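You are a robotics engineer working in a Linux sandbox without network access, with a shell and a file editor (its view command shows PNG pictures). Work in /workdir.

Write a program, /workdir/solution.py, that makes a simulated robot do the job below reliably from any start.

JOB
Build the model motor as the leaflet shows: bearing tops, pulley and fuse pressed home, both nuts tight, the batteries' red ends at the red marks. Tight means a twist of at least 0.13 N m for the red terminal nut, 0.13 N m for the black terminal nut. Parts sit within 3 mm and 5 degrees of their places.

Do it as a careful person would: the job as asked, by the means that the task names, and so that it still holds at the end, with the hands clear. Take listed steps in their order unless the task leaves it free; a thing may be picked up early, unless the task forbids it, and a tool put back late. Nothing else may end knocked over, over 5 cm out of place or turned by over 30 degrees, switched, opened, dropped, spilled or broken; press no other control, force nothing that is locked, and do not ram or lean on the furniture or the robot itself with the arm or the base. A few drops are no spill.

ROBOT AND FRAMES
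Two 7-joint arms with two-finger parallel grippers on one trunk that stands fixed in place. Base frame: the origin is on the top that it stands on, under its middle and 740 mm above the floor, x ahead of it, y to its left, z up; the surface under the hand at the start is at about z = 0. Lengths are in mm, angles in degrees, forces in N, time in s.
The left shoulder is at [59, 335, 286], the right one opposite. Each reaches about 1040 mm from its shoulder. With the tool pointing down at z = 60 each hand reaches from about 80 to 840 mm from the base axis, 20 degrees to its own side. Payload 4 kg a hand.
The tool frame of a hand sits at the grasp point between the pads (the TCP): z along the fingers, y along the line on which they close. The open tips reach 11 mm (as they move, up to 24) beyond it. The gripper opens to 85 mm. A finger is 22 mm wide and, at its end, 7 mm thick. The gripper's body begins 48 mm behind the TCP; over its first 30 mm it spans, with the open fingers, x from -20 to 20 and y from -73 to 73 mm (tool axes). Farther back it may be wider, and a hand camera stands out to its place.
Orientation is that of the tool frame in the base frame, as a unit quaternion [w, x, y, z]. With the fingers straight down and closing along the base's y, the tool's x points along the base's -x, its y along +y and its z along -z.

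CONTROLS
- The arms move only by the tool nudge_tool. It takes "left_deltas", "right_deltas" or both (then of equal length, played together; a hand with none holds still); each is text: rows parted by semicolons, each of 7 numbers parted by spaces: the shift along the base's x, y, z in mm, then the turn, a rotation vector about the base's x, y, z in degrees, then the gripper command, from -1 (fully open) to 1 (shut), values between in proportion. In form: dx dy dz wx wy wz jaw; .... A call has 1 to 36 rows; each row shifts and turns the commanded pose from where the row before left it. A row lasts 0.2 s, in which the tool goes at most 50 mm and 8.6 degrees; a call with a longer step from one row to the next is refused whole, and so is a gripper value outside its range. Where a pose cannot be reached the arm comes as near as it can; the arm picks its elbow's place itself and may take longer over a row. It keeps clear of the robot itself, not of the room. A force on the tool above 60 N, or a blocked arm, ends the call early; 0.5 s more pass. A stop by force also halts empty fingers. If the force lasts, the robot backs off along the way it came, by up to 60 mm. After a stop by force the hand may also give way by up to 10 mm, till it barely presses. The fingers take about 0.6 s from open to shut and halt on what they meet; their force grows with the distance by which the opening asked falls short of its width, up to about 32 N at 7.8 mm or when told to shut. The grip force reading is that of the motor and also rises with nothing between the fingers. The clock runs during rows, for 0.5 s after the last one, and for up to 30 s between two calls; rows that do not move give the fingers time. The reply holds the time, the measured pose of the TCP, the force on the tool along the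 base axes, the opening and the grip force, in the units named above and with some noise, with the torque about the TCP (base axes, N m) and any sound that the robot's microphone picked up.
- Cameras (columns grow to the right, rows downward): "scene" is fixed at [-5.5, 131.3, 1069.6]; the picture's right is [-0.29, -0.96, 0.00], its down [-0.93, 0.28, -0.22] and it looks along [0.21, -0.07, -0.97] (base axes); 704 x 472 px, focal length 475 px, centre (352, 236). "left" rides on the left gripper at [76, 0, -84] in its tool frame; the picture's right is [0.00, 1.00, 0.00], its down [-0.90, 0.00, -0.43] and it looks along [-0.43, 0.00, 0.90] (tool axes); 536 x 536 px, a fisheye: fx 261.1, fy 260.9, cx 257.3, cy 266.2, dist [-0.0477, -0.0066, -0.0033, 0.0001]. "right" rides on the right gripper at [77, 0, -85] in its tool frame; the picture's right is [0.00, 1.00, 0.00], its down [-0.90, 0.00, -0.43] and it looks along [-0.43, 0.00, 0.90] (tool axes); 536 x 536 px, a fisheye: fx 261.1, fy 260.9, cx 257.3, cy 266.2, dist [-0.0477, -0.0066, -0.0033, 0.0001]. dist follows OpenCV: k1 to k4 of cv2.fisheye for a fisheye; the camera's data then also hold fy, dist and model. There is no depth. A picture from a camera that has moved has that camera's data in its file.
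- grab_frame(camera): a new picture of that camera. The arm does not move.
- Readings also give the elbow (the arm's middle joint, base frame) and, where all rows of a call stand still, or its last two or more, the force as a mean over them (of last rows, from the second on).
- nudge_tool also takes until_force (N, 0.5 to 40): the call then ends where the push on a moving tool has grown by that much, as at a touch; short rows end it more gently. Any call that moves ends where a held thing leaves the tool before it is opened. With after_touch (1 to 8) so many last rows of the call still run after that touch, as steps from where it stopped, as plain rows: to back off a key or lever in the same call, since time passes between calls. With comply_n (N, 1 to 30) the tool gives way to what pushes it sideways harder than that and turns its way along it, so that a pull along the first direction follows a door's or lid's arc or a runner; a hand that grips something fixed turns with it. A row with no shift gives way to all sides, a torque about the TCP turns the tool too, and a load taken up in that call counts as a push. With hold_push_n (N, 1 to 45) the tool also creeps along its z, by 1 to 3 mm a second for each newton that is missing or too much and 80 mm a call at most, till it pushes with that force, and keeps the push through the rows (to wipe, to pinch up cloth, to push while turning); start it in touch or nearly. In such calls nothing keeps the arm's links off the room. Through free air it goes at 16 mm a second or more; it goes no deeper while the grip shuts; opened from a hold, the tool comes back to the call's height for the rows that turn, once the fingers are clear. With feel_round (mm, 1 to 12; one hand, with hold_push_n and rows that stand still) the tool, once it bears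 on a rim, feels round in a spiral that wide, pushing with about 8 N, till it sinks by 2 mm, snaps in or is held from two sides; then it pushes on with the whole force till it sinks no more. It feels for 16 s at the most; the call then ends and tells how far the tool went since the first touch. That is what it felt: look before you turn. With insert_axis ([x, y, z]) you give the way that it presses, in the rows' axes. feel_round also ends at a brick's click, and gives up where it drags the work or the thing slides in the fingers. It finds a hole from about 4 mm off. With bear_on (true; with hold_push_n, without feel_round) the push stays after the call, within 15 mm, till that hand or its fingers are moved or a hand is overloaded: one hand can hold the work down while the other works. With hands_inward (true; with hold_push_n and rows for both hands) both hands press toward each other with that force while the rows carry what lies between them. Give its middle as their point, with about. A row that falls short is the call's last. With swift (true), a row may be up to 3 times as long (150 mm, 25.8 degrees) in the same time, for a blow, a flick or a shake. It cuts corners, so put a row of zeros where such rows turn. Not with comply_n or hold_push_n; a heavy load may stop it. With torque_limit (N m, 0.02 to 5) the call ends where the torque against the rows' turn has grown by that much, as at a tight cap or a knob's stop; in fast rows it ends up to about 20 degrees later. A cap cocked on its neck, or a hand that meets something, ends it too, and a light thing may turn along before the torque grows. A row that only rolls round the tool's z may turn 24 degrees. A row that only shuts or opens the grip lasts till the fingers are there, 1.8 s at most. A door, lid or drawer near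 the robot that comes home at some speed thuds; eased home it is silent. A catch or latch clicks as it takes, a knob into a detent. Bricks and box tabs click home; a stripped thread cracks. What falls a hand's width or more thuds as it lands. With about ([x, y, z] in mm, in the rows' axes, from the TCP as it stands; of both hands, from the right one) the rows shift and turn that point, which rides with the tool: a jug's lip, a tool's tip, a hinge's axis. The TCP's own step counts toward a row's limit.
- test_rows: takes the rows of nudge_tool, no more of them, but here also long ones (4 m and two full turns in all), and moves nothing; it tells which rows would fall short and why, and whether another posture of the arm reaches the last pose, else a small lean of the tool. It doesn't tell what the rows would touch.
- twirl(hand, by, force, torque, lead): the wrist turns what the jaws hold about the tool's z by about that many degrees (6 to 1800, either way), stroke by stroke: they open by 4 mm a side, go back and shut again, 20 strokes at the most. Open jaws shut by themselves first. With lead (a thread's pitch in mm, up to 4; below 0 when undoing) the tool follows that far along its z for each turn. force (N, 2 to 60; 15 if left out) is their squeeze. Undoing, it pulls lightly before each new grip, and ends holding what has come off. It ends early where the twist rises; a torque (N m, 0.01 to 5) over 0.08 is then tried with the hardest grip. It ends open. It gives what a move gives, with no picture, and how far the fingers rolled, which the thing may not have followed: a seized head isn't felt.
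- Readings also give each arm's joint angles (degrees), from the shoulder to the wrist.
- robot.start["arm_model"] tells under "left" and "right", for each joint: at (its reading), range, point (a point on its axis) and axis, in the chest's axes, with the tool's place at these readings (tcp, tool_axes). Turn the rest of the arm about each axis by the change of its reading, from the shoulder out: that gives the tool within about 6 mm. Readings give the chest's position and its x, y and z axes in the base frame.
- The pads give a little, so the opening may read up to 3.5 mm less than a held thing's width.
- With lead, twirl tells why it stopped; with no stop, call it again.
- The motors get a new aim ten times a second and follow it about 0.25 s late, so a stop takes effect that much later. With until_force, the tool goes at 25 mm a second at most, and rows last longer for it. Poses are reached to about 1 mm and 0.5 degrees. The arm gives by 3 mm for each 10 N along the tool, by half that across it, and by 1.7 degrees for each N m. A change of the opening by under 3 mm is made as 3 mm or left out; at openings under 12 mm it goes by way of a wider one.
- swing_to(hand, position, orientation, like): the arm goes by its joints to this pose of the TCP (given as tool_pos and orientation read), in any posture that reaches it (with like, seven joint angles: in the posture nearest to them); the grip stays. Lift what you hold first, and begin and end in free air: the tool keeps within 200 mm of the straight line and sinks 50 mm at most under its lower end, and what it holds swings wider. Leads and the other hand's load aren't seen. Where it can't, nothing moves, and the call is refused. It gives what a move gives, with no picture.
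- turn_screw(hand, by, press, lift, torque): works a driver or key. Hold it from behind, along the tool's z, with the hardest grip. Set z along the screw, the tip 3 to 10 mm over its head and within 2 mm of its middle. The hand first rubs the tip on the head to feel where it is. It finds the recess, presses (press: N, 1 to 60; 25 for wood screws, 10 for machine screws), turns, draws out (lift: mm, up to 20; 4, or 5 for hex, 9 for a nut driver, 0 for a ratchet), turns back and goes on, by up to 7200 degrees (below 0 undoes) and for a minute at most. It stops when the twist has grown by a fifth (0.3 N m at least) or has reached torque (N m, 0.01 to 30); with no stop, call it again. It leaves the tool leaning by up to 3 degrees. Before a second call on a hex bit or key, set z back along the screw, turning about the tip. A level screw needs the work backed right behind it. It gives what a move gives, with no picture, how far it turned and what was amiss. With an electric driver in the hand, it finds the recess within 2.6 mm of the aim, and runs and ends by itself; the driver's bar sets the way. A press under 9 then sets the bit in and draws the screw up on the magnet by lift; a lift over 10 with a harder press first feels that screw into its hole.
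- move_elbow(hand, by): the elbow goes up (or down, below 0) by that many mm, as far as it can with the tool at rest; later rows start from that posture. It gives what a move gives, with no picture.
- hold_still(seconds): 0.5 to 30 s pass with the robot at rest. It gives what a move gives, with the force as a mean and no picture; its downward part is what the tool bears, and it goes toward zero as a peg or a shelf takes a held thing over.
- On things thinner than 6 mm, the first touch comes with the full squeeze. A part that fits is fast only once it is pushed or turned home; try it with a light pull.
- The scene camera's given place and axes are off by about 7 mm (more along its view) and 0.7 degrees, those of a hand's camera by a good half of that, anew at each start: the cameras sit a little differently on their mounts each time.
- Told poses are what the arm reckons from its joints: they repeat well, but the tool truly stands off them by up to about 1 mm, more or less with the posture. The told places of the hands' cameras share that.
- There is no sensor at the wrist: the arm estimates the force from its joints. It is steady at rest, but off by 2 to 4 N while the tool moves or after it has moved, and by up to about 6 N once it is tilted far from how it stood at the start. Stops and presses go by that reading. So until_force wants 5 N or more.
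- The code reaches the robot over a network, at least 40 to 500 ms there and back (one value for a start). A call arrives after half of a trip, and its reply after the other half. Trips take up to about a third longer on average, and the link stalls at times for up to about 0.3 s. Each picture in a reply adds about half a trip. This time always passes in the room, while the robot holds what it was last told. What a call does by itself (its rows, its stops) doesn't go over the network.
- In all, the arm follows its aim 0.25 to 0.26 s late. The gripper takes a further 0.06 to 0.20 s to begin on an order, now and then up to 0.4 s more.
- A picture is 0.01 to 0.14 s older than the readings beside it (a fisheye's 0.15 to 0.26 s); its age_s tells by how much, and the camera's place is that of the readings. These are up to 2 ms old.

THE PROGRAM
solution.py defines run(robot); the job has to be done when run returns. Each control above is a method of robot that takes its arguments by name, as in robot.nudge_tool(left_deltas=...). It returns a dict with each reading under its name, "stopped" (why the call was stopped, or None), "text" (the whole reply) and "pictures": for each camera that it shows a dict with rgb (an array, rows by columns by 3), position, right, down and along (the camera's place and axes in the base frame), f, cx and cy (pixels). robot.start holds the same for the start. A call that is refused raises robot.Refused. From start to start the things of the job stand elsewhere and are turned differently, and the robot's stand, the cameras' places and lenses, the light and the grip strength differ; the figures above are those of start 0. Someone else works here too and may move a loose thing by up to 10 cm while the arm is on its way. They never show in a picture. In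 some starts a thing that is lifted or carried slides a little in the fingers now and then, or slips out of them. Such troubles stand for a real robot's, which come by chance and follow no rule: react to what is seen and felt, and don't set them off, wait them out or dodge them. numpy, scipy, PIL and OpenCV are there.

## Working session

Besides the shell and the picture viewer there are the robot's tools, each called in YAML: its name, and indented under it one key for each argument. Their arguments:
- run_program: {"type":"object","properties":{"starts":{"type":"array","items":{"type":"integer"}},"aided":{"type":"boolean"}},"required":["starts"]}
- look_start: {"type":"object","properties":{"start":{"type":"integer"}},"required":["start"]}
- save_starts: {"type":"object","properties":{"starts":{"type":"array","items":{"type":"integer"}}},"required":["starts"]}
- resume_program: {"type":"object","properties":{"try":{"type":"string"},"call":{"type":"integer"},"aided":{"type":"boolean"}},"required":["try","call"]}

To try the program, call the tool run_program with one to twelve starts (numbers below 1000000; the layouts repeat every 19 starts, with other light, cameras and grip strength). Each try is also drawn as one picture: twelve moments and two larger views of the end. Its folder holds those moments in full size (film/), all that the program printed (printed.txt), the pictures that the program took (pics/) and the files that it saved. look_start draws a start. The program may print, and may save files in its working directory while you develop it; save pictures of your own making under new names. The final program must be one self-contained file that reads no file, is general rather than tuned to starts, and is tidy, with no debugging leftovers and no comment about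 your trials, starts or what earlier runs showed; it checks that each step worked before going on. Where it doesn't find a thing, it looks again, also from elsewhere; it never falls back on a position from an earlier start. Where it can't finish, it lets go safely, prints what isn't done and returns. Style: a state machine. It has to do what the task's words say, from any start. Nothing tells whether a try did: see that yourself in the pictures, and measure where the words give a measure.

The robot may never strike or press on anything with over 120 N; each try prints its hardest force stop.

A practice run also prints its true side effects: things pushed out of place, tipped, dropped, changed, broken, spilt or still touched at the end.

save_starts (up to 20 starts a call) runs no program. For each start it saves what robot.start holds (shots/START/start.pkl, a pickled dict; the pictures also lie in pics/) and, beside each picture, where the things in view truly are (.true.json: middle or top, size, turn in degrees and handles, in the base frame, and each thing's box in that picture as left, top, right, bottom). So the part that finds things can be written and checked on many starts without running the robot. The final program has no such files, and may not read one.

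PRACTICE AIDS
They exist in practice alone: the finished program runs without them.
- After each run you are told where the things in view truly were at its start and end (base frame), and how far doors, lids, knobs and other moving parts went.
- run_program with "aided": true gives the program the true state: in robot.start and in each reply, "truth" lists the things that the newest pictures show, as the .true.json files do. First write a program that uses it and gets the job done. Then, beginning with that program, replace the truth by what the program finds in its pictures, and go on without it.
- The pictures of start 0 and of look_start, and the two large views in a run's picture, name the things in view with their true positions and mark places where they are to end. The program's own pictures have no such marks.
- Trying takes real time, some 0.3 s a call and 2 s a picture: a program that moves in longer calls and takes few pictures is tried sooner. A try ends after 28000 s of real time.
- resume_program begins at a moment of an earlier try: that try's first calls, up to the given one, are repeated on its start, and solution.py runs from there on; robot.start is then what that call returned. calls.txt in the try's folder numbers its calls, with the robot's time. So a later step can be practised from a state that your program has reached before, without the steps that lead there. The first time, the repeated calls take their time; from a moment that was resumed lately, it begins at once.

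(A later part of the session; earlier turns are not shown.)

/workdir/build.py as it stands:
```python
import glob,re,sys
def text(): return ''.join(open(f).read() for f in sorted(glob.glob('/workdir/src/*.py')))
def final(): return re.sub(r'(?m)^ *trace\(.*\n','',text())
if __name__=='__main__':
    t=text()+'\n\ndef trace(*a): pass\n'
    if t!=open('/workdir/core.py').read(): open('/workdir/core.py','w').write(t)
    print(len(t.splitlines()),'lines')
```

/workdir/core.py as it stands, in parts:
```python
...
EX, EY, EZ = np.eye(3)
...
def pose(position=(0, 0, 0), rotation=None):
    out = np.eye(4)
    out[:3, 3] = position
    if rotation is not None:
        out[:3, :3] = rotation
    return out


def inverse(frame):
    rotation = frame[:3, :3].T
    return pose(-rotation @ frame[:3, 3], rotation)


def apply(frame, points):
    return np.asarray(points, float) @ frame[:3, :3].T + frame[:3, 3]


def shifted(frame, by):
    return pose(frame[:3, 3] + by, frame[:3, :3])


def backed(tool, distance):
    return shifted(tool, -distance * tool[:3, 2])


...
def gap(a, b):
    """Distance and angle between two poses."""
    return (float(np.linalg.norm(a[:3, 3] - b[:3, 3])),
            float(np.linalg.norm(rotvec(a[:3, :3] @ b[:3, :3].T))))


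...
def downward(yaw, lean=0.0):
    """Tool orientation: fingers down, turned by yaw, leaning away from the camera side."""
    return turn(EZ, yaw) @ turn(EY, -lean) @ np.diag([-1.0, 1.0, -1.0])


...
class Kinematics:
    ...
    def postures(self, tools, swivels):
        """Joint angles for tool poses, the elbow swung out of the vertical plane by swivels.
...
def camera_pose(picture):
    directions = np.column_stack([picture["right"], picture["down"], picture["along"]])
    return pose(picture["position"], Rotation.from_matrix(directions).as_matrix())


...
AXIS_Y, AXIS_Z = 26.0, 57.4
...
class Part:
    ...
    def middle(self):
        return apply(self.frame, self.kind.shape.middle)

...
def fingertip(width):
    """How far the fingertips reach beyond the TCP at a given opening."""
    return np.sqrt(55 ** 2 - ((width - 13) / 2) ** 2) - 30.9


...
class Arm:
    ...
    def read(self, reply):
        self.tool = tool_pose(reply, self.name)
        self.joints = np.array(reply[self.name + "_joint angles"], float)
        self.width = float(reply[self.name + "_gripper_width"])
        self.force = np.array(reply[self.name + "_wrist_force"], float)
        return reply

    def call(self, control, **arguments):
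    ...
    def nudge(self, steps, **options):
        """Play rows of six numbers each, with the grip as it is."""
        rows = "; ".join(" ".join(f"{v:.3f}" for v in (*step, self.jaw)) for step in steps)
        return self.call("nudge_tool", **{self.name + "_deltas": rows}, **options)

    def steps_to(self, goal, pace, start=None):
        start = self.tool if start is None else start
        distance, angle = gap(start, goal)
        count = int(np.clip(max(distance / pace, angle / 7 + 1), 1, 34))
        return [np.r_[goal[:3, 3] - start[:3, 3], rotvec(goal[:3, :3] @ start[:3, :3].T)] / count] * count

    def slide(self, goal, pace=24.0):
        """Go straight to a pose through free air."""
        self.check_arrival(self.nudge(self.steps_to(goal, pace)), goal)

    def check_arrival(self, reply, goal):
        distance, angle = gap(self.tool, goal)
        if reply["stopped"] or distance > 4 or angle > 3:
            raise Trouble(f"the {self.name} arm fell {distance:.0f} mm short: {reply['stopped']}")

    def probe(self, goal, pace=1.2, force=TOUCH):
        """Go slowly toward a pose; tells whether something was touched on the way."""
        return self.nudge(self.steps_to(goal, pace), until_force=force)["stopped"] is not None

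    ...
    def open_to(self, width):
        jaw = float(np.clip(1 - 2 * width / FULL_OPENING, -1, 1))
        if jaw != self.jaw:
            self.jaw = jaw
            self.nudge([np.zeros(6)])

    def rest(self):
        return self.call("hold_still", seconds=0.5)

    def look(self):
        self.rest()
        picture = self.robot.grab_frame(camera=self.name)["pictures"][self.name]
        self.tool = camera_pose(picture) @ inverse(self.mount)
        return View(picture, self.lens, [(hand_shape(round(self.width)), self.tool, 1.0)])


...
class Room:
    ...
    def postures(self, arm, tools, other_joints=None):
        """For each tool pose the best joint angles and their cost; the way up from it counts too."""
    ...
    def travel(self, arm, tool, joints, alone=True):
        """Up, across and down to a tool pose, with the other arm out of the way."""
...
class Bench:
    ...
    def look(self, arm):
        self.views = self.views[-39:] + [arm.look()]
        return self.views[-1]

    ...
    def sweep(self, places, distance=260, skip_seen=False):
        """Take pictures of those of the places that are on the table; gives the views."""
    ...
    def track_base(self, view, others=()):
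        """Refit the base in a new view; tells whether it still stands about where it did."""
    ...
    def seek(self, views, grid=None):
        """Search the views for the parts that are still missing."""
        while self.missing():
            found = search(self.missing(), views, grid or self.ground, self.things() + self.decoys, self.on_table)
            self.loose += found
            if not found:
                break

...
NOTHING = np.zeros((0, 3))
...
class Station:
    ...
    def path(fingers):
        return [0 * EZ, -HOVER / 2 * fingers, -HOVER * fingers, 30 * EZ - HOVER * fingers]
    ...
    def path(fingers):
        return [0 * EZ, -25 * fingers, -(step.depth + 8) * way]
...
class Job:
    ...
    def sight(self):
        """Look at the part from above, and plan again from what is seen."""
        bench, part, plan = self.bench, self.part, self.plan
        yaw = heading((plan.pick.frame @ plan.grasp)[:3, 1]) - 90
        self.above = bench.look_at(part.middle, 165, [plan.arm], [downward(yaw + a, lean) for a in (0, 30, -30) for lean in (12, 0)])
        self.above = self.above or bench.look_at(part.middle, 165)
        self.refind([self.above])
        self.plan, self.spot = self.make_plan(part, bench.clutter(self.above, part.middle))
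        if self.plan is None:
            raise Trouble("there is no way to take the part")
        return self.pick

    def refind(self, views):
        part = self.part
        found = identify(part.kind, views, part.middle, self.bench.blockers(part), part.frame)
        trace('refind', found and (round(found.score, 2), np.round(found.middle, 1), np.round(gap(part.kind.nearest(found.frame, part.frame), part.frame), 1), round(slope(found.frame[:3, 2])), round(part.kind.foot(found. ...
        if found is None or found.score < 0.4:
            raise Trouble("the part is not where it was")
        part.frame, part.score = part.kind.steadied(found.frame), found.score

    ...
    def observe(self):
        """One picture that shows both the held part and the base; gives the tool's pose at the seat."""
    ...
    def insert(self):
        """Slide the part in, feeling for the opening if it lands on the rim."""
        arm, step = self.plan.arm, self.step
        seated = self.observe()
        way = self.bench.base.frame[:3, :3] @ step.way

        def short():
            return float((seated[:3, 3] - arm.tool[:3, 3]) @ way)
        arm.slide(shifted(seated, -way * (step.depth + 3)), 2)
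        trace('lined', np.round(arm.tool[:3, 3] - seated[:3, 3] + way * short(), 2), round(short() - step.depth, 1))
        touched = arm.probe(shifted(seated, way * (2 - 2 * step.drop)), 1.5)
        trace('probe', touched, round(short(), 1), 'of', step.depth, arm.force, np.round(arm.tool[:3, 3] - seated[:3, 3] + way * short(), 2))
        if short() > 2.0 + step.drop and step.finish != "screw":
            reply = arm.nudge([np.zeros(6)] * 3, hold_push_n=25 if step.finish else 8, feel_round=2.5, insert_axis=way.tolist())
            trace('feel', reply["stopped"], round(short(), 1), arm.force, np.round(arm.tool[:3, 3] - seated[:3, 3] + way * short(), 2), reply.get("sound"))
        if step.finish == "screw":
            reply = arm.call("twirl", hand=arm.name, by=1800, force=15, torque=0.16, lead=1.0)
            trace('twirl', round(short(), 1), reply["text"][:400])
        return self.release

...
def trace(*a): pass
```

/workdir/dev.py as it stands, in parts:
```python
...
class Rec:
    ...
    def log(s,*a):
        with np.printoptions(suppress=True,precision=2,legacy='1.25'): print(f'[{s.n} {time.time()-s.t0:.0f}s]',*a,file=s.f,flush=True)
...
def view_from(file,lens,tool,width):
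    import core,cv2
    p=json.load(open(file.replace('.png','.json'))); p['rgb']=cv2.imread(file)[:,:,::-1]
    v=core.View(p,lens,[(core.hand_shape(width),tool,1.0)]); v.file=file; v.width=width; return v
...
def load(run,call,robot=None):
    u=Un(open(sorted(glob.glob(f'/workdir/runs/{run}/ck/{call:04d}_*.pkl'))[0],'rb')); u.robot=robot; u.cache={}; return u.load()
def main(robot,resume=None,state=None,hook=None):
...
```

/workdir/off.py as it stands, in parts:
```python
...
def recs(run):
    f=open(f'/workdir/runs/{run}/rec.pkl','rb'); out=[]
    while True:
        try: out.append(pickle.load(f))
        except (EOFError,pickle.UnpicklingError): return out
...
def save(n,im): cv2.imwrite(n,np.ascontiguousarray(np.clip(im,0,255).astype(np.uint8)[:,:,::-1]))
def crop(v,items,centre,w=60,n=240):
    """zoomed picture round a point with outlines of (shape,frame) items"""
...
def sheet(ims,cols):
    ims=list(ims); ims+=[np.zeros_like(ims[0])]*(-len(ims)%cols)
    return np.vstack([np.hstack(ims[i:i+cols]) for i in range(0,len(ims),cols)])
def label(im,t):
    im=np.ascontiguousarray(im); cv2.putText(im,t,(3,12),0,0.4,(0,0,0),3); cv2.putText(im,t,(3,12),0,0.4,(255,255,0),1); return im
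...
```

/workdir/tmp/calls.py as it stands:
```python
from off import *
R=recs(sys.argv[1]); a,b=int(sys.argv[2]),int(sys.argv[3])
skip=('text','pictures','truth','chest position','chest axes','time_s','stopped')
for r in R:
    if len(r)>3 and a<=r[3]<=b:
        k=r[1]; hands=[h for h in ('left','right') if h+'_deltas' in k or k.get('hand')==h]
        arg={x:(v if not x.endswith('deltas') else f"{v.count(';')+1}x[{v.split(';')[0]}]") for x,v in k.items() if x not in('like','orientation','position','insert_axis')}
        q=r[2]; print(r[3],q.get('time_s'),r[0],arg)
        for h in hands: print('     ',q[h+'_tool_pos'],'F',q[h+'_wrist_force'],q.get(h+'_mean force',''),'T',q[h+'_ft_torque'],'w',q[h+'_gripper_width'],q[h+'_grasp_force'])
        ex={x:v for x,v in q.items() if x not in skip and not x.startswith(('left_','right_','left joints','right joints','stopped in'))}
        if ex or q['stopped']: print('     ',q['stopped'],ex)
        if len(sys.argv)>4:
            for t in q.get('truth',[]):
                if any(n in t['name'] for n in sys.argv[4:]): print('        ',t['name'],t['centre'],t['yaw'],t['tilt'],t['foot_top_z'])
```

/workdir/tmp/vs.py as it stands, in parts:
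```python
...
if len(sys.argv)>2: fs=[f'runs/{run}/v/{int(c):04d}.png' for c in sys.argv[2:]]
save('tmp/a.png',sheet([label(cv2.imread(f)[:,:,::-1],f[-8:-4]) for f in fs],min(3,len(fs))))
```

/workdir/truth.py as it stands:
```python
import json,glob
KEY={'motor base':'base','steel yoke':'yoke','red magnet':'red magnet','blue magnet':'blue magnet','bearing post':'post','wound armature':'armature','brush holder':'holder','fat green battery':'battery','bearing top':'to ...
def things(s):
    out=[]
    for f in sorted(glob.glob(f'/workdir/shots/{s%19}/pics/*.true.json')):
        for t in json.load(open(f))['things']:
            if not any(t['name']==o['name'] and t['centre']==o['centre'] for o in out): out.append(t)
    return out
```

```bash
cd /workdir; cat runs/015_start20/log.txt | cut -c1-420; ./py tmp/calls.py 015_start20 376 385 pulley armature top| grep -v "^3.. None"| cut -c1-200
```

```text
[357 0s] == go pulley
[359 2s] hold 0.62 [-0.73  0.14 -0.07] [-0.2  0.2  0.2]
[359 2s] base [-0.12  0.05  0.02] [-0.1  -0.11 -0.05]
[361 4s] short 9.964305139206518 [-0.07 -0.3   0.48]
[363 7s] short -0.45963699993902435 [-0.08 -0.36  0.37]
[386 20s] == choose pulley
[386 20s] plan brush holder ('left', 0.78, 16.0, 30.0, [1, 0], array([ 0. , -0. , 48.9]))
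[386 20s] plan brush holder ('left', 0.52, 16.0, 30.0, [5, 0], array([ 0. , -0. , 48.9]))
[386 20s] == sight red side brush holder
[392 25s] refind (0.63, array([ 285.9, -160.2,   31.7]), array([3.1, 1.9]), 4, 7.9)
[392 25s] plan brush holder ('left', 0.36, 16.0, 30.0, [0, 0], array([ 0. ,  0. , 48.9]))
[392 25s] == pick red side brush holder
[397 28s] refind (0.68, array([ 283.4, -158. ,   29.3]), array([5.7, 4.7]), 5, 4.5)
[400 29s] descent False [ 0.  -0.1  0.7] [ 0.4 -0.4  0.2]
[401 30s] closed 16.1 16.0 [ 1.  -0.8 -0.1] [-0.2 -0.3 -1.2]
[404 32s] == carry red side brush holder
[408 39s] hold 0.79 [-0.92 -0.1  -0.13] [ 0.6  0.5 -0.2]
[408 39s] base [-0.09  0.66 -0.92] [-0.27 -0.08  0.19]
[409 39s] == insert red side brush holder
[411 41s] hold 0.79 [-0.92 -0.11 -0.12] [ 0.6  0.4 -0.2]
[411 41s] base [-0.27  0.01  0.05] [ 0.15 -0.02 -0.  ]
[412 41s] lined [-0.56  0.28 -0.  ] 3.6
[413 45s] probe True 0.2 of 53.0 [-0.7  1.8  2.6] [-0.07 -0.2  -0.  ]
[413 45s] == release red side brush holder
[418 47s] placed 0.67 [ 0.29 -0.12  0.31] [-0.2 -0.3 -0.1]
[418 47s] == choose red side brush holder
[418 47s] plan brush holder ('left', 0.79, 16.0, 30.0, [1, 0], array([ 0. , -0. , 48.9]))
[418 47s] == sight black side brush holder
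[423 50s] refind (0.79, array([ 290.4, -327.6,   30.5]), array([2.4, 1.7]), 0, 6.4)
[423 50s] plan brush holder ('left', 0.93, 16.0, 30.0, [0, 0], array([ 0. , -0. , 48.9]))
[423 50s] == pick black side brush holder
[428 55s] refind (0.8, array([ 290.4, -327.7,   30.1]), array([0.4, 0.2]), 0, 6.1)
[431 57s] descent False [ 0.1 -0.2  1. ] [-1.4  0.9 -0.3]
[432 57s] closed 16.1 16.0 [-1.2  0.9 -0.3] [-0.  -0.1 -0.5]
[435 59s] == carry black side brush holder
[439 63s] hold 0.69 [-0.81 -0.13 -0.26] [-0.   2.5 -0.1]
[439 63s] base [0.09 0.08 0.2 ] [-0.06 -0.12 -0.02]
[440 64s] == insert black side brush holder
[442 65s] hold 0.71 [-0.82 -0.13 -0.26] [-0.1  2.6 -0.1]
[442 65s] base [-0.04 -0.28 -0.07] [-0.01 -0.01  0.01]
[443 66s] lined [-0.23 -0.14 -0.  ] 3.2
[444 70s] probe True 2.0 of 53.0 [-1.5  1.5  1.5] [-0.35  0.36 -0.  ]
[445 84s] feel None -1.0 [-5.5 -0.6  9.2] [ 0.64 -0.14  0.  ] None
[445 84s] == release black side brush holder
[447 85s] TROUBLE the left arm fell 4 mm short: None
376 757.3 hold_still {'seconds': 0.5}
         wound armature [258.0, 16.0, 58.0] -109.0 90 [39.0, 77.0]
         bearing top [205.0, 28.0, 68.0] -12.0 0 [62.0, 74.0]
         bearing top [326.0, 1.0, 68.0] -12.0 0 [62.0, 74.0]
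         orange pulley [186.0, 32.0, 57.0] -101.0 90 [42.0, 73.0]
      None {'taken': ''}
         wound armature [258.0, 16.0, 58.0] -109.0 90 [39.0, 77.0]
         bearing top [205.0, 28.0, 68.0] -12.0 0 [62.0, 74.0]
         bearing top [326.0, 1.0, 68.0] -12.0 0 [62.0, 74.0]
         orange pulley [186.0, 32.0, 57.0] -101.0 90 [42.0, 73.0]
378 758.8 nudge_tool {'right_deltas': '1x[0.000 0.000 0.000 0.000 0.000 0.000 0.176]'}
      [193.3, 9.5, 74.0] F [0.2, 0.1, -0.8] [0.09, 0.15, -0.73] T [-0.14, -0.05, 0.18] w 35.1 0.1
         wound armature [259.0, 16.0, 58.0] -117.0 90 [39.0, 77.0]
         bearing top [205.0, 28.0, 68.0] -12.0 0 [62.0, 74.0]
         bearing top [326.0, 1.0, 68.0] -12.0 0 [62.0, 74.0]
         orange pulley [187.0, 32.0, 57.0] -102.0 90 [42.0, 73.0]
379 759.9 nudge_tool {'right_deltas': '1x[0.000 0.000 0.000 0.000 0.000 0.000 0.271]'}
      [193.1, 9.5, 74.0] F [-0.7, 0.0, -0.9] [-0.43, 0.04, -0.87] T [-0.07, -0.08, 0.17] w 31.7 0.3
         wound armature [261.0, 16.0, 58.0] 57.0 90 [39.0, 77.0]
         bearing top [205.0, 28.0, 68.0] -12.0 0 [62.0, 74.0]
         bearing top [328.0, 1.0, 68.0] -12.0 2 [62.0, 74.0]
         orange pulley [188.0, 32.0, 57.0] -124.0 91 [41.0, 73.0]
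380 761.4 nudge_tool {'right_deltas': '1x[0.000 0.000 0.000 0.000 0.000 0.000 0.365]'}
      [192.8, 9.4, 74.1] F [-1.2, -0.2, 0.1] [-0.87, -0.1, -0.38] T [-0.06, 0.03, 0.18] w 29.6 5.7
         wound armature [261.0, 16.0, 58.0] 58.0 90 [39.0, 77.0]
         bearing top [205.0, 28.0, 68.0] -13.0 0 [62.0, 74.0]
         bearing top [328.0, 1.0, 68.0] -12.0 2 [61.0, 74.0]
         orange pulley [189.0, 32.0, 57.0] -108.0 90 [41.0, 74.0]
381 762.6 hold_still {'seconds': 0.5}
         wound armature [261.0, 16.0, 58.0] 55.0 90 [39.0, 77.0]
         bearing top [205.0, 28.0, 68.0] -13.0 0 [62.0, 74.0]
         bearing top [328.0, 1.0, 68.0] -12.0 2 [61.0, 74.0]
         orange pulley [189.0, 32.0, 58.0] -108.0 90 [41.0, 74.0]
      None {'taken': ''}
         wound armature [261.0, 16.0, 58.0] 55.0 90 [39.0, 77.0]
         bearing top [205.0, 28.0, 68.0] -13.0 0 [62.0, 74.0]
         bearing top [328.0, 1.0, 68.0] -12.0 2 [61.0, 74.0]
         orange pulley [189.0, 32.0, 58.0] -109.0 90 [41.0, 74.0]
383 764.1 nudge_tool {'right_deltas': '1x[0.000 0.000 0.000 0.000 0.000 0.000 -0.035]'}
      [193.7, 9.9, 74.0] F [-0.4, 1.5, 0.1] [-0.61, 0.91, 0.1] T [-0.31, -0.16, 0.11] w 44.5 0.1
         wound armature [259.0, 17.0, 58.0] 89.0 90 [39.0, 77.0]
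         bearing top [205.0, 28.0, 68.0] -12.0 0 [62.0, 74.0]
         bearing top [326.0, 2.0, 68.0] -12.0 0 [62.0, 74.0]
         orange pulley [187.0, 32.0, 57.0] 61.0 90 [42.0, 73.0]
384 766.0 nudge_tool {'right_deltas': '6x[0.000 0.000 8.333 0.000 0.000 0.000 -0.035]'}
      [193.9, 9.7, 124.2] F [-0.1, 1.8, 0.0]  T [-0.43, 0.11, -0.04] w 44.5 0.1
         wound armature [259.0, 17.0, 58.0] 89.0 90 [39.0, 77.0]
         bearing top [205.0, 28.0, 68.0] -12.0 0 [62.0, 74.0]
         bearing top [326.0, 2.0, 68.0] -12.0 0 [62.0, 74.0]
         orange pulley [187.0, 32.0, 57.0] 61.0 90 [42.0, 73.0]
385 767.2 hold_still {'seconds': 0.5}
         wound armature [259.0, 17.0, 58.0] 89.0 90 [39.0, 77.0]
         bearing top [205.0, 28.0, 68.0] -12.0 0 [62.0, 74.0]
         bearing top [326.0, 2.0, 68.0] -12.0 0 [62.0, 74.0]
         orange pulley [187.0, 32.0, 57.0] 61.0 90 [42.0, 73.0]
```

```bash
cd /workdir; ./py tmp/calls.py 015_start20 360 365 pulley armature base| grep -v "^3.. None"| cut -c1-200; ./py tmp/calls.py 015_start20 360 450 | grep -B2 heard; ./py tmp/calls.py 015_start20 444 447; cat > tmp/zoom.py <<'E'
from off import *
import dev,json
run=sys.argv[1]; ck=int(sys.argv[2]); job,_=dev.load(run,ck); c=np.array(eval(sys.argv[3]),float); w=float(sys.argv[4]); ims=[]
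for a in sys.argv[5:]:
    r,call=a.split(':') if ':' in a else (run,a)
    f=f'/workdir/runs/{r}/v/{int(call):04d}.png'; p=json.load(open(f.replace('.png','.json')))
    cam=[x for x in recs(r) if len(x)>3 and x[3]==int(call)][0][1]['camera']; arm=[x for x in job.arms if x.name==cam][0]
    v=dev.view_from(f,arm.lens,camera_pose(p)@inverse(arm.mount),85); job.bench.track_base(v)
    ims.append(label(crop(v,[],apply(job.bench.base.frame,c),w,450),a))
save('tmp/a.png',sheet(ims,min(4,len(ims))))
E
ls runs/015_start20/v;  ./py tmp/zoom.py 015_start20 386 "(65,26,57)" 80 014_start20:371 014_start20:375 014_start20:382 014_start20:386 373 377 382 386
```

```text
360 725.7 nudge_tool {'right_deltas': '2x[2.121 -0.293 -0.066 -0.011 -0.053 -0.042 1.000]'}
      [153.8, 42.4, 66.7] F [-1.4, 0.0, -1.0]  T [-0.19, -0.25, -0.06] w 31.2 33.4
         motor base [271.0, 40.0, 34.0] 168.0 0 [0.0, 67.0]
         wound armature [259.0, 16.0, 58.0] 167.0 90 [39.0, 77.0]
         orange pulley [174.0, 36.0, 56.0] -145.0 91 [40.0, 72.0]
361 728.3 nudge_tool {'right_deltas': '15x[1.250 -0.251 0.031 0.013 -0.017 -0.003 1.000]', 'until_force': 6.0}
      [160.8, 40.9, 67.6] F [-2.9, -1.1, 0.3]  T [0.01, -0.41, 0.08] w 31.2 33.4
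      stopped in row 9 (right hand): the force on the tool changed by as much as was asked; the commanded pose now lies on the row's line, as far along as the tool got {}
         motor base [271.0, 40.0, 34.0] 168.0 0 [0.0, 67.0]
         wound armature [258.0, 17.0, 58.0] 76.0 90 [39.0, 77.0]
         orange pulley [180.0, 34.0, 57.0] -146.0 91 [41.0, 73.0]
362 729.8 nudge_tool {'right_deltas': '3x[-1.965 0.432 -0.007 0.065 -0.052 -0.020 1.000]'}
      [154.6, 42.4, 66.3] F [-1.5, -1.1, -1.8]  T [0.04, -0.41, 0.07] w 31.2 32.6
         motor base [271.0, 40.0, 34.0] 168.0 0 [0.0, 67.0]
         wound armature [258.0, 17.0, 58.0] 78.0 90 [39.0, 77.0]
         orange pulley [174.0, 36.0, 56.0] -148.0 91 [40.0, 72.0]
363 733.5 nudge_tool {'right_deltas': '15x[1.192 -0.271 0.089 -0.004 0.016 0.001 1.000]', 'until_force': 6.0}
      [170.9, 38.3, 68.0] F [-4.4, 0.4, -0.4]  T [-0.21, -0.19, 0.02] w 31.2 33.2
         motor base [271.0, 40.0, 34.0] 168.0 0 [0.0, 67.0]
         wound armature [262.0, 15.0, 58.0] -8.0 90 [39.0, 78.0]
         orange pulley [190.0, 32.0, 58.0] -142.0 91 [42.0, 74.0]
364 734.5 nudge_tool {'right_deltas': '1x[0.000 0.000 0.000 0.000 0.000 0.000 0.012]'}
      [172.6, 37.9, 68.3] F [-2.1, -0.1, -1.4] [-2.8, 0.04, -1.06] T [-0.24, -0.31, 0.0] w 42.4 0.1
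         motor base [271.0, 40.0, 34.0] 168.0 0 [0.0, 67.0]
         wound armature [258.0, 16.0, 58.0] -109.0 90 [39.0, 77.0]
         orange pulley [186.0, 32.0, 57.0] -101.0 90 [42.0, 73.0]
365 736.2 nudge_tool {'right_deltas': '5x[-5.284 2.637 5.396 0.000 0.000 0.000 0.012]'}
      [145.8, 51.1, 95.4] F [-1.7, -0.4, 0.0]  T [0.1, -0.18, -0.14] w 42.4 0.1
         motor base [271.0, 40.0, 34.0] 168.0 0 [0.0, 67.0]
         wound armature [258.0, 16.0, 58.0] -109.0 90 [39.0, 77.0]
         orange pulley [186.0, 32.0, 57.0] -101.0 90 [42.0, 73.0]
444 879.5 nudge_tool {'left_deltas': '34x[0.014 0.004 -1.712 0.008 -0.000 0.005 1.000]', 'until_force': 6.0}
      [241.7, 57.4, 64.5] F [-1.5, 1.5, 1.5]  T [-0.34, -0.29, 0.11] w 16.1 33.3
      stopped in row 34 (left hand): the force on the tool changed by as much as was asked; the commanded pose now lies on the row's line, as far along as the tool got {}
445 896.6 nudge_tool {'left_deltas': '3x[0.000 0.000 0.000 0.000 0.000 0.000 1.000]', 'hold_push_n': 8, 'feel_round': 2.5}
      [242.7, 56.9, 61.5] F [-5.5, -0.6, 9.2] [-2.91, 1.09, 8.67] T [0.01, -0.25, 0.09] w 16.1 32.3
      None {'the left tool went since the first touch': [0.9, -0.4, -3.1]}
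446 898.2 nudge_tool {'left_deltas': '1x[0.000 0.000 0.000 0.000 0.000 0.000 0.459]'}
      [242.6, 56.9, 61.5] F [-1.3, -0.3, 1.0] [-1.4, -0.26, 0.99] T [0.21, -0.3, 0.08] w 23.1 0.2
447 899.9 nudge_tool {'left_deltas': '5x[0.051 -0.005 9.000 0.000 0.000 0.000 0.459]'}
      [245.4, 57.9, 103.4] F [-1.6, 0.4, -1.0]  T [0.04, -0.16, 0.0] w 23.1 0.0
0359.json
0359.png
0367.json
0367.png
0373.json
0373.png
0377.json
0377.png
0382.json
0382.png
0386.json
0386.png
0392.json
0392.png
0397.json
0397.png
0403.json
0403.png
0408.json
0408.png
0411.json
0411.png
0418.json
0418.png
0423.json
0423.png
0428.json
0428.png
0434.json
0434.png
0439.json
0439.png
0442.json
0442.png
```

View /workdir/tmp/a.png

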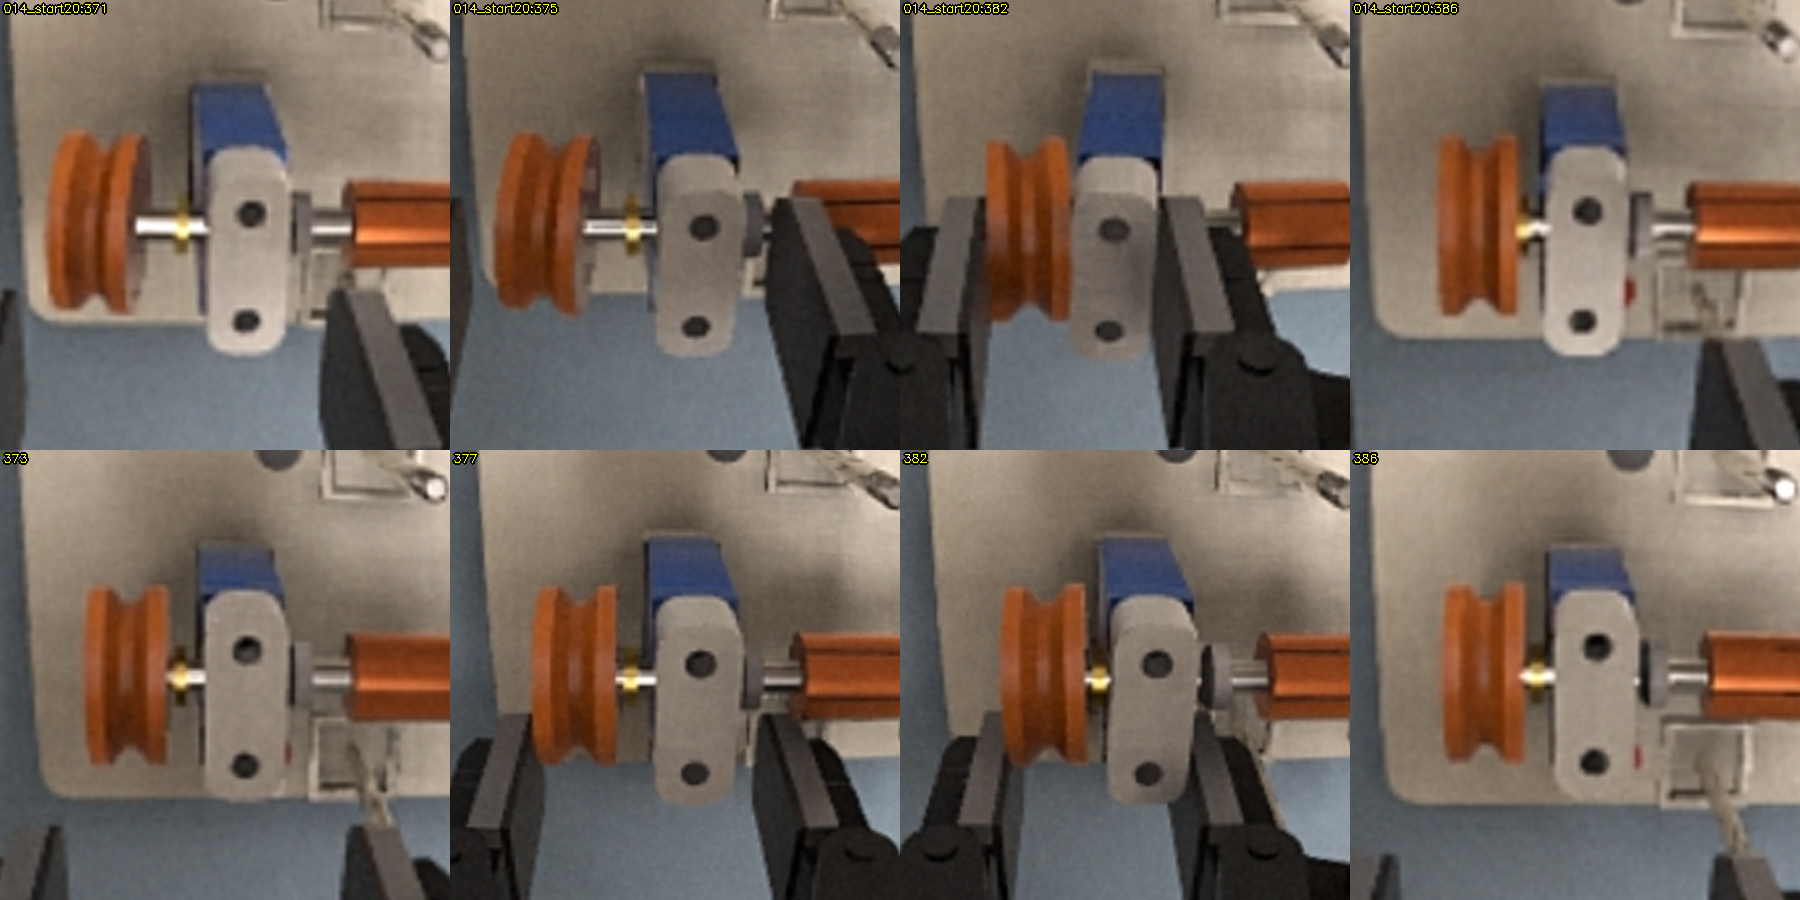

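```bash
cd /workdir; python - <<'E'
s=open('src/g_arm.py').read()
s=s.replace('''        self.check_arrival(self.nudge(self.steps_to(goal, pace)), goal)
''','''        reply = self.nudge(self.steps_to(goal, pace))
        if not reply["stopped"] and 1.5 < gap(self.tool, goal)[0] < 12:
            reply = self.nudge(self.steps_to(goal, pace))
        self.check_arrival(reply, goal)
''')
s=s.replace('''        self.force = np.array(reply[self.name + "_wrist_force"], float)
''','''        self.force = np.array(reply[self.name + "_wrist_force"], float)
        if reply.get("heard"): trace('HEARD', reply["heard"])
''')
open('src/g_arm.py','w').write(s)
s=open('src/k_job.py').read()
s=s.replace('''        self.refind([self.above])
''','''        try:
            self.refind([self.above])
        except Trouble:
            bench.loose.remove(part)
            bench.views = [self.above]
            x, y = part.middle[:2]
            bench.sweep([(x - 40, y + 50), (x + 30, y - 50)], 220)
            bench.seek(bench.views)
            trace('hunted', [(p.kind.name, p.score, p.middle) for p in bench.loose])
            return self.take_stock
''')
s=s.replace("if short() > 2.0 + step.drop and","if short() > 2.7 + step.drop and")
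s=s.replace("reply[\"text\"][:400])","{k: v for k, v in reply.items() if not k.startswith(('left_', 'right_', 'truth', 'text', 'chest'))})")
open('src/k_job.py','w').write(s)
E
python build.py
cat > solution.py <<'E'
import sys; sys.path.insert(0,'/workdir')
import dev, core, numpy as np
from core import *
def st(job,r):
    def go():
        arm,step,bench=job.plan.arm,job.step,job.bench
        seated=job.observe(); B=bench.base.frame; way=B[:3,:3]@step.way
        for i in range(3):
            arm.slide(shifted(seated,-way*(step.depth+3)),2)
            arm.probe(shifted(seated,-way*1),1.2)
            short=(seated[:3,3]-arm.tool[:3,3])@way; off=arm.tool[:3,3]-seated[:3,3]+way*short
            r.log('short',short,off)
            if short<5: break
            seated=shifted(seated,off)
        arm.open_to(42); arm.load=NOTHING
        arm.slide(backed(arm.tool,40),8)
        bench.look(arm)
        opts=[B@pose((54,AXIS_Y+s*16,50+fingertip(64)),downward(a)) for a in (90,270) for s in (1,-1)]
        q,c=job.room.postures(arm,opts); i=c.argmin(); tool=opts[i]
        job.room.travel(arm,shifted(tool,40*EZ),q[i]); bench.track_base(bench.look(arm)); tool=bench.base.frame@inverse(B)@tool
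        arm.open_to(76); arm.slide(shifted(tool,30*EZ)); arm.probe(tool,2); bench.look(arm)
        for w in (69,0):
            arm.open_to(w)
        bench.look(arm)
        arm.open_to(76); arm.slide(shifted(arm.tool,50*EZ),8); bench.track_base(bench.look(arm))
        bench.built[step.name]=step.seat; job.done.append(step.name)
        return job.choose
    return go
def run(robot): dev.main(robot, resume=('013_start20',357),state=st)
E
```

```text
2001 lines
```

resume_program:
  try: "013_start20"
  call: 357
  aided: true

```text
start 20: the program ran to its end; ended at 1171 s after 181 calls; force stops 0; side effects: none; picture: runs/016_start20/film.png
truly, at the start (base frame, mm): motor base middle [270.0, 41.0, 34.0], turned 167.0 degrees; steel yoke middle [434.0, 219.0, 28.0], turned -90.0 degrees; red magnet middle [305.0, 206.0, 20.0], turned -69.0 degrees; blue magnet middle [389.0, 372.0, 20.0], turned -5.0 degrees; bearing post middle [478.0, 273.0, 31.0], turned 84.0 degrees; bearing post middle [392.0, -223.0, 31.0], turned -109.0 degrees; wound armature middle [443.0, -232.0, 29.0], turned -97.0 degrees; brush holder middle [283.0, -160.0, 29.0], turned -90.0 degrees; brush holder middle [290.0, -329.0, 29.0], turned -18.0 degrees; fat green battery middle [83.0, 217.0, 13.0], turned 107.0 degrees; fat green battery middle [148.0, 254.0, 13.0], turned -8.0 degrees; bearing top middle [339.0, 263.0, 11.0], turned 150.0 degrees; bearing top middle [394.0, -169.0, 11.0], turned -85.0 degrees; orange pulley middle [389.0, -318.0, 12.0], turned 75.0 degrees; red terminal nut middle [310.0, -275.0, 12.0], turned -90.0 degrees; black terminal nut middle [239.0, -246.0, 12.0], turned 160.0 degrees
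truly, at the end (base frame, mm): motor base middle [270.0, 41.0, 34.0], turned 168.0 degrees; steel yoke middle [288.0, 11.0, 37.0], turned -12.0 degrees; red magnet middle [282.0, -17.0, 58.0], turned 168.0 degrees; blue magnet middle [294.0, 38.0, 58.0], turned -12.0 degrees; bearing post middle [204.0, 29.0, 41.0], turned -12.0 degrees; bearing post middle [326.0, 2.0, 41.0], turned -13.0 degrees; wound armature middle [259.0, 17.0, 58.0], turned 165.0 degrees; brush holder middle [228.0, -4.0, 38.0], turned 168.0 degrees; brush holder middle [239.0, 48.0, 38.0], turned -12.0 degrees; fat green battery middle [83.0, 217.0, 13.0], turned 107.0 degrees; fat green battery middle [148.0, 254.0, 13.0], turned -8.0 degrees; bearing top middle [204.0, 29.0, 68.0], turned -12.0 degrees; bearing top middle [326.0, 2.0, 68.0], turned -13.0 degrees; orange pulley middle [188.0, 33.0, 58.0], turned -103.0 degrees; red terminal nut middle [226.0, -13.0, 72.0], turned 19.0 degrees; black terminal nut middle [241.0, 57.0, 71.0], turned -70.0 degrees
EXCEPTION
```

```bash
cd /workdir; cat runs/016_start20/log.txt | cut -c1-720 | grep -v -e "== [cpi]" -e "] base"; ./py tmp/calls.py 016_start20 376 383 pulley armature | grep -v "^3.. None"| cut -c1-200
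```

```text
[357 0s] == go pulley
[359 2s] hold 0.62 [-0.73  0.14 -0.07] [-0.2  0.2  0.2]
[362 4s] short 1.0045817756521835 [-0.02 -0.08  0.45]
[380 14s] HEARD snap
[386 18s] plan brush holder ('left', 0.78, 16.0, 30.0, [1, 0], array([ 0. , -0. , 48.9]))
[386 18s] plan brush holder ('left', 0.52, 16.0, 30.0, [5, 0], array([ 0. , -0. , 48.9]))
[386 18s] == sight red side brush holder
[393 21s] refind (0.62, array([ 285.8, -160.4,   31.5]), array([2.7, 1.7]), 4, 7.6)
[393 22s] plan brush holder ('left', 0.36, 16.0, 30.0, [0, 0], array([ 0. ,  0. , 48.9]))
[398 25s] refind (0.66, array([ 285.5, -160.1,   28.8]), array([2.4, 3.8]), 4, 4.9)
[401 26s] descent False [ 0.1 -0.2 -0. ] [-1.6  1.8 -0.4]
[402 27s] closed 16.1 16.0 [-1.3  1.7 -0.2] [ 0.  -0.1  0. ]
[409 35s] hold 0.74 [ 1.17 -0.09 -0.09] [-0.3  0.4 -0.4]
[412 37s] hold 0.75 [ 1.16 -0.12 -0.08] [-0.3  0.3 -0.3]
[413 37s] lined [-0.57  0.44  0.  ] 3.4
[414 41s] probe True 3.0 of 53.0 [-2.2  0.7  1.6] [-0.81 -1.02 -0.  ]
[415 46s] feel stopped in row 3 (left hand): it sank and bears again, or is held from two sides; the commanded pose is now the measured one -0.2 [-1.3  2.   0.1] [-1.41 -1.23 -0.  ] None
[415 46s] == release red side brush holder
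[420 48s] placed 0.74 [ 1.75 -0.17  0.37] [-0.2 -1.8 -0.1]
[420 48s] plan brush holder ('left', 0.8, 16.0, 30.0, [1, 0], array([ 0. , -0. , 48.9]))
[420 48s] == sight black side brush holder
[426 51s] refind (0.78, array([ 290.7, -329.1,   29.7]), array([1. , 1.8]), 0, 5.7)
[426 51s] plan brush holder ('left', 1.01, 16.0, 30.0, [0, 0], array([ 0. , -0. , 48.9]))
[433 54s] refind (0.8, array([ 290.6, -329.1,   29. ]), array([0.6, 0.2]), 0, 5.0)
[436 55s] descent False [ 0.8 -0.4  1.7] [-3.4  1.8  1.3]
[437 56s] closed 16.1 16.0 [-3.   1.3  1.7] [-0.6 -0.2 -1.1]
[444 60s] hold 0.75 [-0.23 -0.19 -0.22] [-0.4 -0.   0.2]
[447 62s] hold 0.68 [-0.23 -0.17 -0.2 ] [-0.2  0.   0.3]
[448 62s] lined [-0.52  0.41 -0.  ] 3.9
[449 65s] probe False -0.1 of 53.0 [-3.1  1.1  2.8] [-0.61  0.06 -0.  ]
[449 65s] == release black side brush holder
[454 67s] placed 0.74 [-0.31 -0.28  0.1 ] [ 0.  -0.  -0.3]
[454 68s] plan red nut ('left', 0.93, 18.4, 32.4, [5, 0], array([ 0. ,  0. , 28.7]))
[454 68s] == sight red nut
[460 71s] refind (0.0, array([ 311.9, -276. ,   12.2]), array([1.5, 0.1]), 5, 4.3)
[470 76s] hunted [('fuse', 0.8085901149207702, array([455.37, 376.6 ,   9.24])), ('battery', 0.7379043534724518, array([148.54, 253.97,  13.3 ])), ('battery', 0.7286750958835404, array([ 84.06, 214.86,  15.36])), ('black nut', 0.7014944880602296, array([ 239.69, -246.16,   13.05])), ('red nut', 0.8610023632993306, array([ 376.4 , -272.72,   12.97]))]
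[470 76s] == take_stock red nut
[470 76s] stock [] []
[470 76s] plan red nut ('left', 0.98, 18.4, 32.4, [2, 0], array([ 0. ,  0. , 28.7]))
[470 76s] == sight red nut
[475 79s] refind (0.88, array([ 376.9, -272.9,   14.1]), array([1.2, 3. ]), 1, 6.7)
[475 80s] plan red nut ('right', 0.89, 18.4, 32.4, [0, 0], array([ 0. ,  0. , 28.7]))
[482 84s] refind (0.81, array([ 376.4, -273. ,   11.9]), array([2.3, 0.3]), 0, 4.6)
[485 85s] descent False [0.1 0.  0. ] [-1.6  0.6  0.3]
[486 86s] closed 18.7 18.4 [-0.8  0.6 -0.3] [ 0.1  0.1 -0.1]
[493 91s] hold 0.67 [-1.81  0.15  0.04] [ 0.2 -4.3  0. ]
[497 93s] hold 0.66 [-1.15  0.15 -0.12] [ 0.2 -0.8  0. ]
[498 93s] lined [-0.79 -0.37 -0.  ] 2.7
[499 94s] probe True 3.2 of 5.0 [-0.5  1.  -0.1] [-0.89  0.13 -0.  ]
[500 117s] twirl 1.2 {'stopped': None, 'time_s': 1040.0, 'fingers rolled': 880.0, 'strokes': 6, 'pictures': {}}
[500 117s] == release red nut
[505 119s] placed 0.77 [-0.48 -0.73  0.96] [-0.   0.4  0. ]
[505 120s] plan black nut ('left', 0.87, 18.4, 32.4, [3, 0], array([ 0. ,  0. , 28.7]))
[505 120s] == sight black nut
[511 125s] refind (0.71, array([ 239.8, -245.6,   10.9]), array([2.5, 6. ]), 3, 3.2)
[511 127s] plan black nut ('left', 1.26, 18.4, 32.4, [0, 0], array([ 7. ,  0. , 28.7]))
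[516 130s] refind (0.68, array([ 239.6, -245.9,   12. ]), array([1.2, 1.5]), 1, 4.6)
[519 131s] descent False [-0.3 -1.1  1.5] [-2.8 -0.4  1.1]
[520 131s] closed 18.5 18.4 [-2.5  0.8  0.5] [ 0.1  0.1 -0.8]
[527 136s] hold 0.61 [-0.67 -0.08 -0.12] [-0.2  0.3  0. ]
[530 138s] hold 0.56 [-0.91 -0.08 -0.15] [-0.2 -1.2 -0. ]
[531 138s] lined [-0.77  0.07 -0.  ] 2.9
[532 139s] probe True 3.7 of 5.0 [-0.9  2.   1.2] [-0.58  0.48 -0.  ]
[533 165s] twirl 1.7 {'stopped': None, 'time_s': 1165.1, 'fingers rolled': 1030.0, 'strokes': 6, 'pictures': {}}
[533 165s] == release black nut
[538 167s] placed 0.65 [-0.64  0.38  0.61] [ 0.2 -0.1  0. ]
[538 168s] plan fuse None
[538 168s] == sight fuse
[538 168s] Traceback (most recent call last):
  File "/workdir/dev.py", line 68, in main
    job.run(st)
    ~~~~~~~^^^^
  File "/workdir/core.py", line 1804, in run
    state = state()
  File "/workdir/core.py", line 1871, in sight
    yaw = heading((plan.pick.frame @ plan.grasp)[:3, 1]) - 90
                   ^^^^^^^^^
AttributeError: 'NoneType' object has no attribute 'pick'

376 754.1 nudge_tool {'right_deltas': '15x[0.020 0.007 -2.005 -0.002 0.003 -0.020 -0.788]', 'until_force': 6.0}
      [209.6, 10.1, 68.5] F [-0.4, 0.2, 0.9]  T [-0.25, -0.15, 0.15] w 76.4 0.1
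         wound armature [259.0, 16.0, 58.0] -117.0 90 [39.0, 77.0]
         orange pulley [186.0, 32.0, 57.0] -100.0 90 [42.0, 73.0]
377 755.4 hold_still {'seconds': 0.5}
         wound armature [259.0, 16.0, 58.0] -117.0 90 [39.0, 77.0]
         orange pulley [186.0, 32.0, 57.0] -100.0 90 [42.0, 73.0]
      None {'taken': ''}
         wound armature [259.0, 16.0, 58.0] -117.0 90 [39.0, 77.0]
         orange pulley [186.0, 32.0, 57.0] -100.0 90 [42.0, 73.0]
379 756.8 nudge_tool {'right_deltas': '1x[0.000 0.000 0.000 0.000 0.000 0.000 -0.624]'}
      [209.6, 10.2, 68.5] F [-0.4, 0.3, 0.9] [-0.4, 0.26, 0.89] T [-0.27, -0.15, 0.14] w 69.2 0.0
         wound armature [259.0, 16.0, 58.0] -117.0 90 [39.0, 77.0]
         orange pulley [186.0, 32.0, 57.0] -100.0 90 [42.0, 73.0]
380 762.5 nudge_tool {'right_deltas': '1x[0.000 0.000 0.000 0.000 0.000 0.000 1.000]'}
      [209.9, 10.3, 69.0] F [-0.4, 0.9, 0.8] [-0.42, 0.79, 0.87] T [-0.33, -0.15, 0.14] w 64.0 33.0
      None {'heard': 'snap'}
         wound armature [259.0, 16.0, 58.0] 77.0 90 [38.0, 77.0]
         orange pulley [188.0, 32.0, 58.0] -105.0 90 [41.0, 74.0]
381 763.7 hold_still {'seconds': 0.5}
         wound armature [259.0, 16.0, 58.0] 77.0 90 [38.0, 77.0]
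         orange pulley [188.0, 32.0, 58.0] -105.0 90 [41.0, 74.0]
      None {'taken': ''}
         wound armature [259.0, 16.0, 58.0] 77.0 90 [38.0, 77.0]
         orange pulley [188.0, 32.0, 58.0] -105.0 90 [41.0, 74.0]
383 765.1 nudge_tool {'right_deltas': '1x[0.000 0.000 0.000 0.000 0.000 0.000 -0.788]'}
      [209.9, 10.3, 68.9] F [-0.6, 0.7, 0.7] [-0.57, 0.76, 0.73] T [-0.34, -0.18, 0.08] w 76.4 0.1
         wound armature [259.0, 16.0, 58.0] 79.0 90 [39.0, 77.0]
         orange pulley [188.0, 33.0, 58.0] -103.0 90 [42.0, 74.0]
```

```bash
cd /workdir; ./py tmp/calls.py 016_start20 499 501 "red term" holder| cut -c1-200; ./py tmp/calls.py 016_start20 532 534 "black term" | cut -c1-200; ./py - <<'E'
from off import *
for r in recs('016_start20'):
    if r[0]=='twirl': print([l for l in r[2]['text'].split('\n') if not l.startswith(('left_','right_','chest'))])
E
./py tmp/zoom.py 016_start20 386 "(32,26,62)" 130 454 497 505 538
```

```text
499 979.2 nudge_tool {'right_deltas': '6x[0.134 0.063 -1.618 0.055 0.049 0.008 1.000]', 'until_force': 6.0}
      [225.9, -13.5, 94.4] F [-0.5, 1.0, -0.1]  T [-0.24, -0.11, 0.23] w 18.7 33.3
      stopped in row 6 (right hand): the force on the tool changed by as much as was asked; the commanded pose now lies on the row's line, as far along as the tool got {}
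         brush holder [228.0, -4.0, 38.0] 168.0 0 [14.0, 62.0]
         brush holder [240.0, 48.0, 38.0] -12.0 0 [14.0, 62.0]
         red terminal nut [226.0, -13.0, 74.0] 171.0 0 [67.0, 81.0]
500 1040.0 twirl {'hand': 'right', 'by': 1800, 'force': 15, 'torque': 0.16, 'lead': 1.0}
      [226.1, -13.7, 92.4] F [0.8, -0.1, 0.0] [0.72, -0.04, -0.07] T [-0.17, -0.07, 0.02] w 28.3 0.0
      None {'fingers rolled': 880.0, 'strokes': 6}
         brush holder [228.0, -4.0, 38.0] 168.0 0 [14.0, 62.0]
         brush holder [240.0, 48.0, 38.0] -12.0 0 [14.0, 62.0]
         red terminal nut [226.0, -13.0, 72.0] 19.0 0 [65.0, 79.0]
501 1041.5 nudge_tool {'right_deltas': '1x[0.000 0.000 0.000 0.000 0.000 0.000 0.402]'}
      [226.1, -13.8, 92.4] F [0.7, -0.1, -0.1] [0.77, -0.1, -0.06] T [-0.19, -0.07, 0.04] w 25.5 0.1
         brush holder [228.0, -4.0, 38.0] 168.0 0 [14.0, 62.0]
         brush holder [240.0, 48.0, 38.0] -12.0 0 [14.0, 62.0]
         red terminal nut [226.0, -13.0, 72.0] 19.0 0 [65.0, 79.0]
532 1101.3 nudge_tool {'left_deltas': '6x[0.134 -0.015 -1.657 0.069 0.062 -0.013 1.000]', 'until_force': 6.0}
      [243.2, 64.3, 94.1] F [-0.9, 2.0, 1.2]  T [-0.17, -0.09, 0.1] w 18.5 33.0
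      stopped in row 6 (left hand): the force on the tool changed by as much as was asked; the commanded pose now lies on the row's line, as far along as the tool got {}
         black terminal nut [242.0, 57.0, 74.0] -122.0 0 [67.0, 81.0]
533 1165.1 twirl {'hand': 'left', 'by': 1800, 'force': 15, 'torque': 0.16, 'lead': 1.0}
      [241.6, 56.9, 92.1] F [-1.1, -1.0, 1.9] [-1.29, -0.98, 1.78] T [0.17, 0.01, 0.01] w 28.3 0.2
      None {'fingers rolled': 1030.0, 'strokes': 6}
         black terminal nut [241.0, 57.0, 71.0] -70.0 0 [64.0, 78.0]
534 1166.5 nudge_tool {'left_deltas': '1x[0.000 0.000 0.000 0.000 0.000 0.000 0.402]'}
      [241.6, 56.9, 92.1] F [-1.2, -1.0, 1.9] [-1.14, -1.05, 1.87] T [0.17, 0.0, 0.0] w 25.5 0.1
         black terminal nut [241.0, 57.0, 71.0] -70.0 0 [64.0, 78.0]
['time_s: 1040.0', 'fingers rolled: 880.0', 'strokes: 6']
['time_s: 1165.1', 'fingers rolled: 1030.0', 'strokes: 6']
```

View /workdir/tmp/a.png

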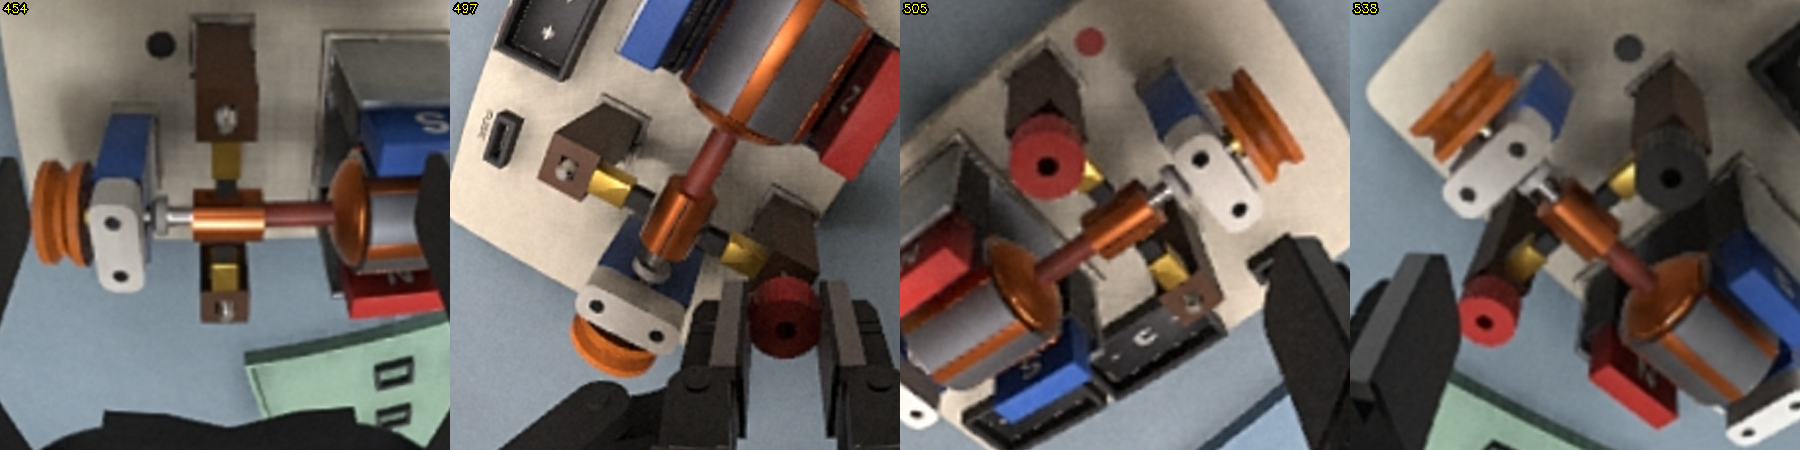

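```bash
cd /workdir; cat > solution.py <<'E'
import sys; sys.path.insert(0,'/workdir')
import dev, core, numpy as np
from core import *
def st(job,r):
    def go():
        arm,step,bench=job.plan.arm,job.step,job.bench
        for i in range(4):
            reply = arm.call("twirl", hand=arm.name, by=1800, force=15, torque=0.17, lead=1.0)
            if reply['stopped']: break
        reply = arm.call("twirl", hand=arm.name, by=90, force=15, torque=0.17, lead=1.0)
        arm.jaw=0; arm.open_to(0); arm.rest()
        z=arm.tool[:3,2]
        for i in range(3):
            arm.nudge([np.r_[0,0,0,z*1.0]]*5,torque_limit=0.25); arm.rest()
        arm.open_to(30); arm.rest()
    return go
def run(robot): dev.main(robot, resume=('016_start20',500),state=st)
E
```

```text
(no output)
```

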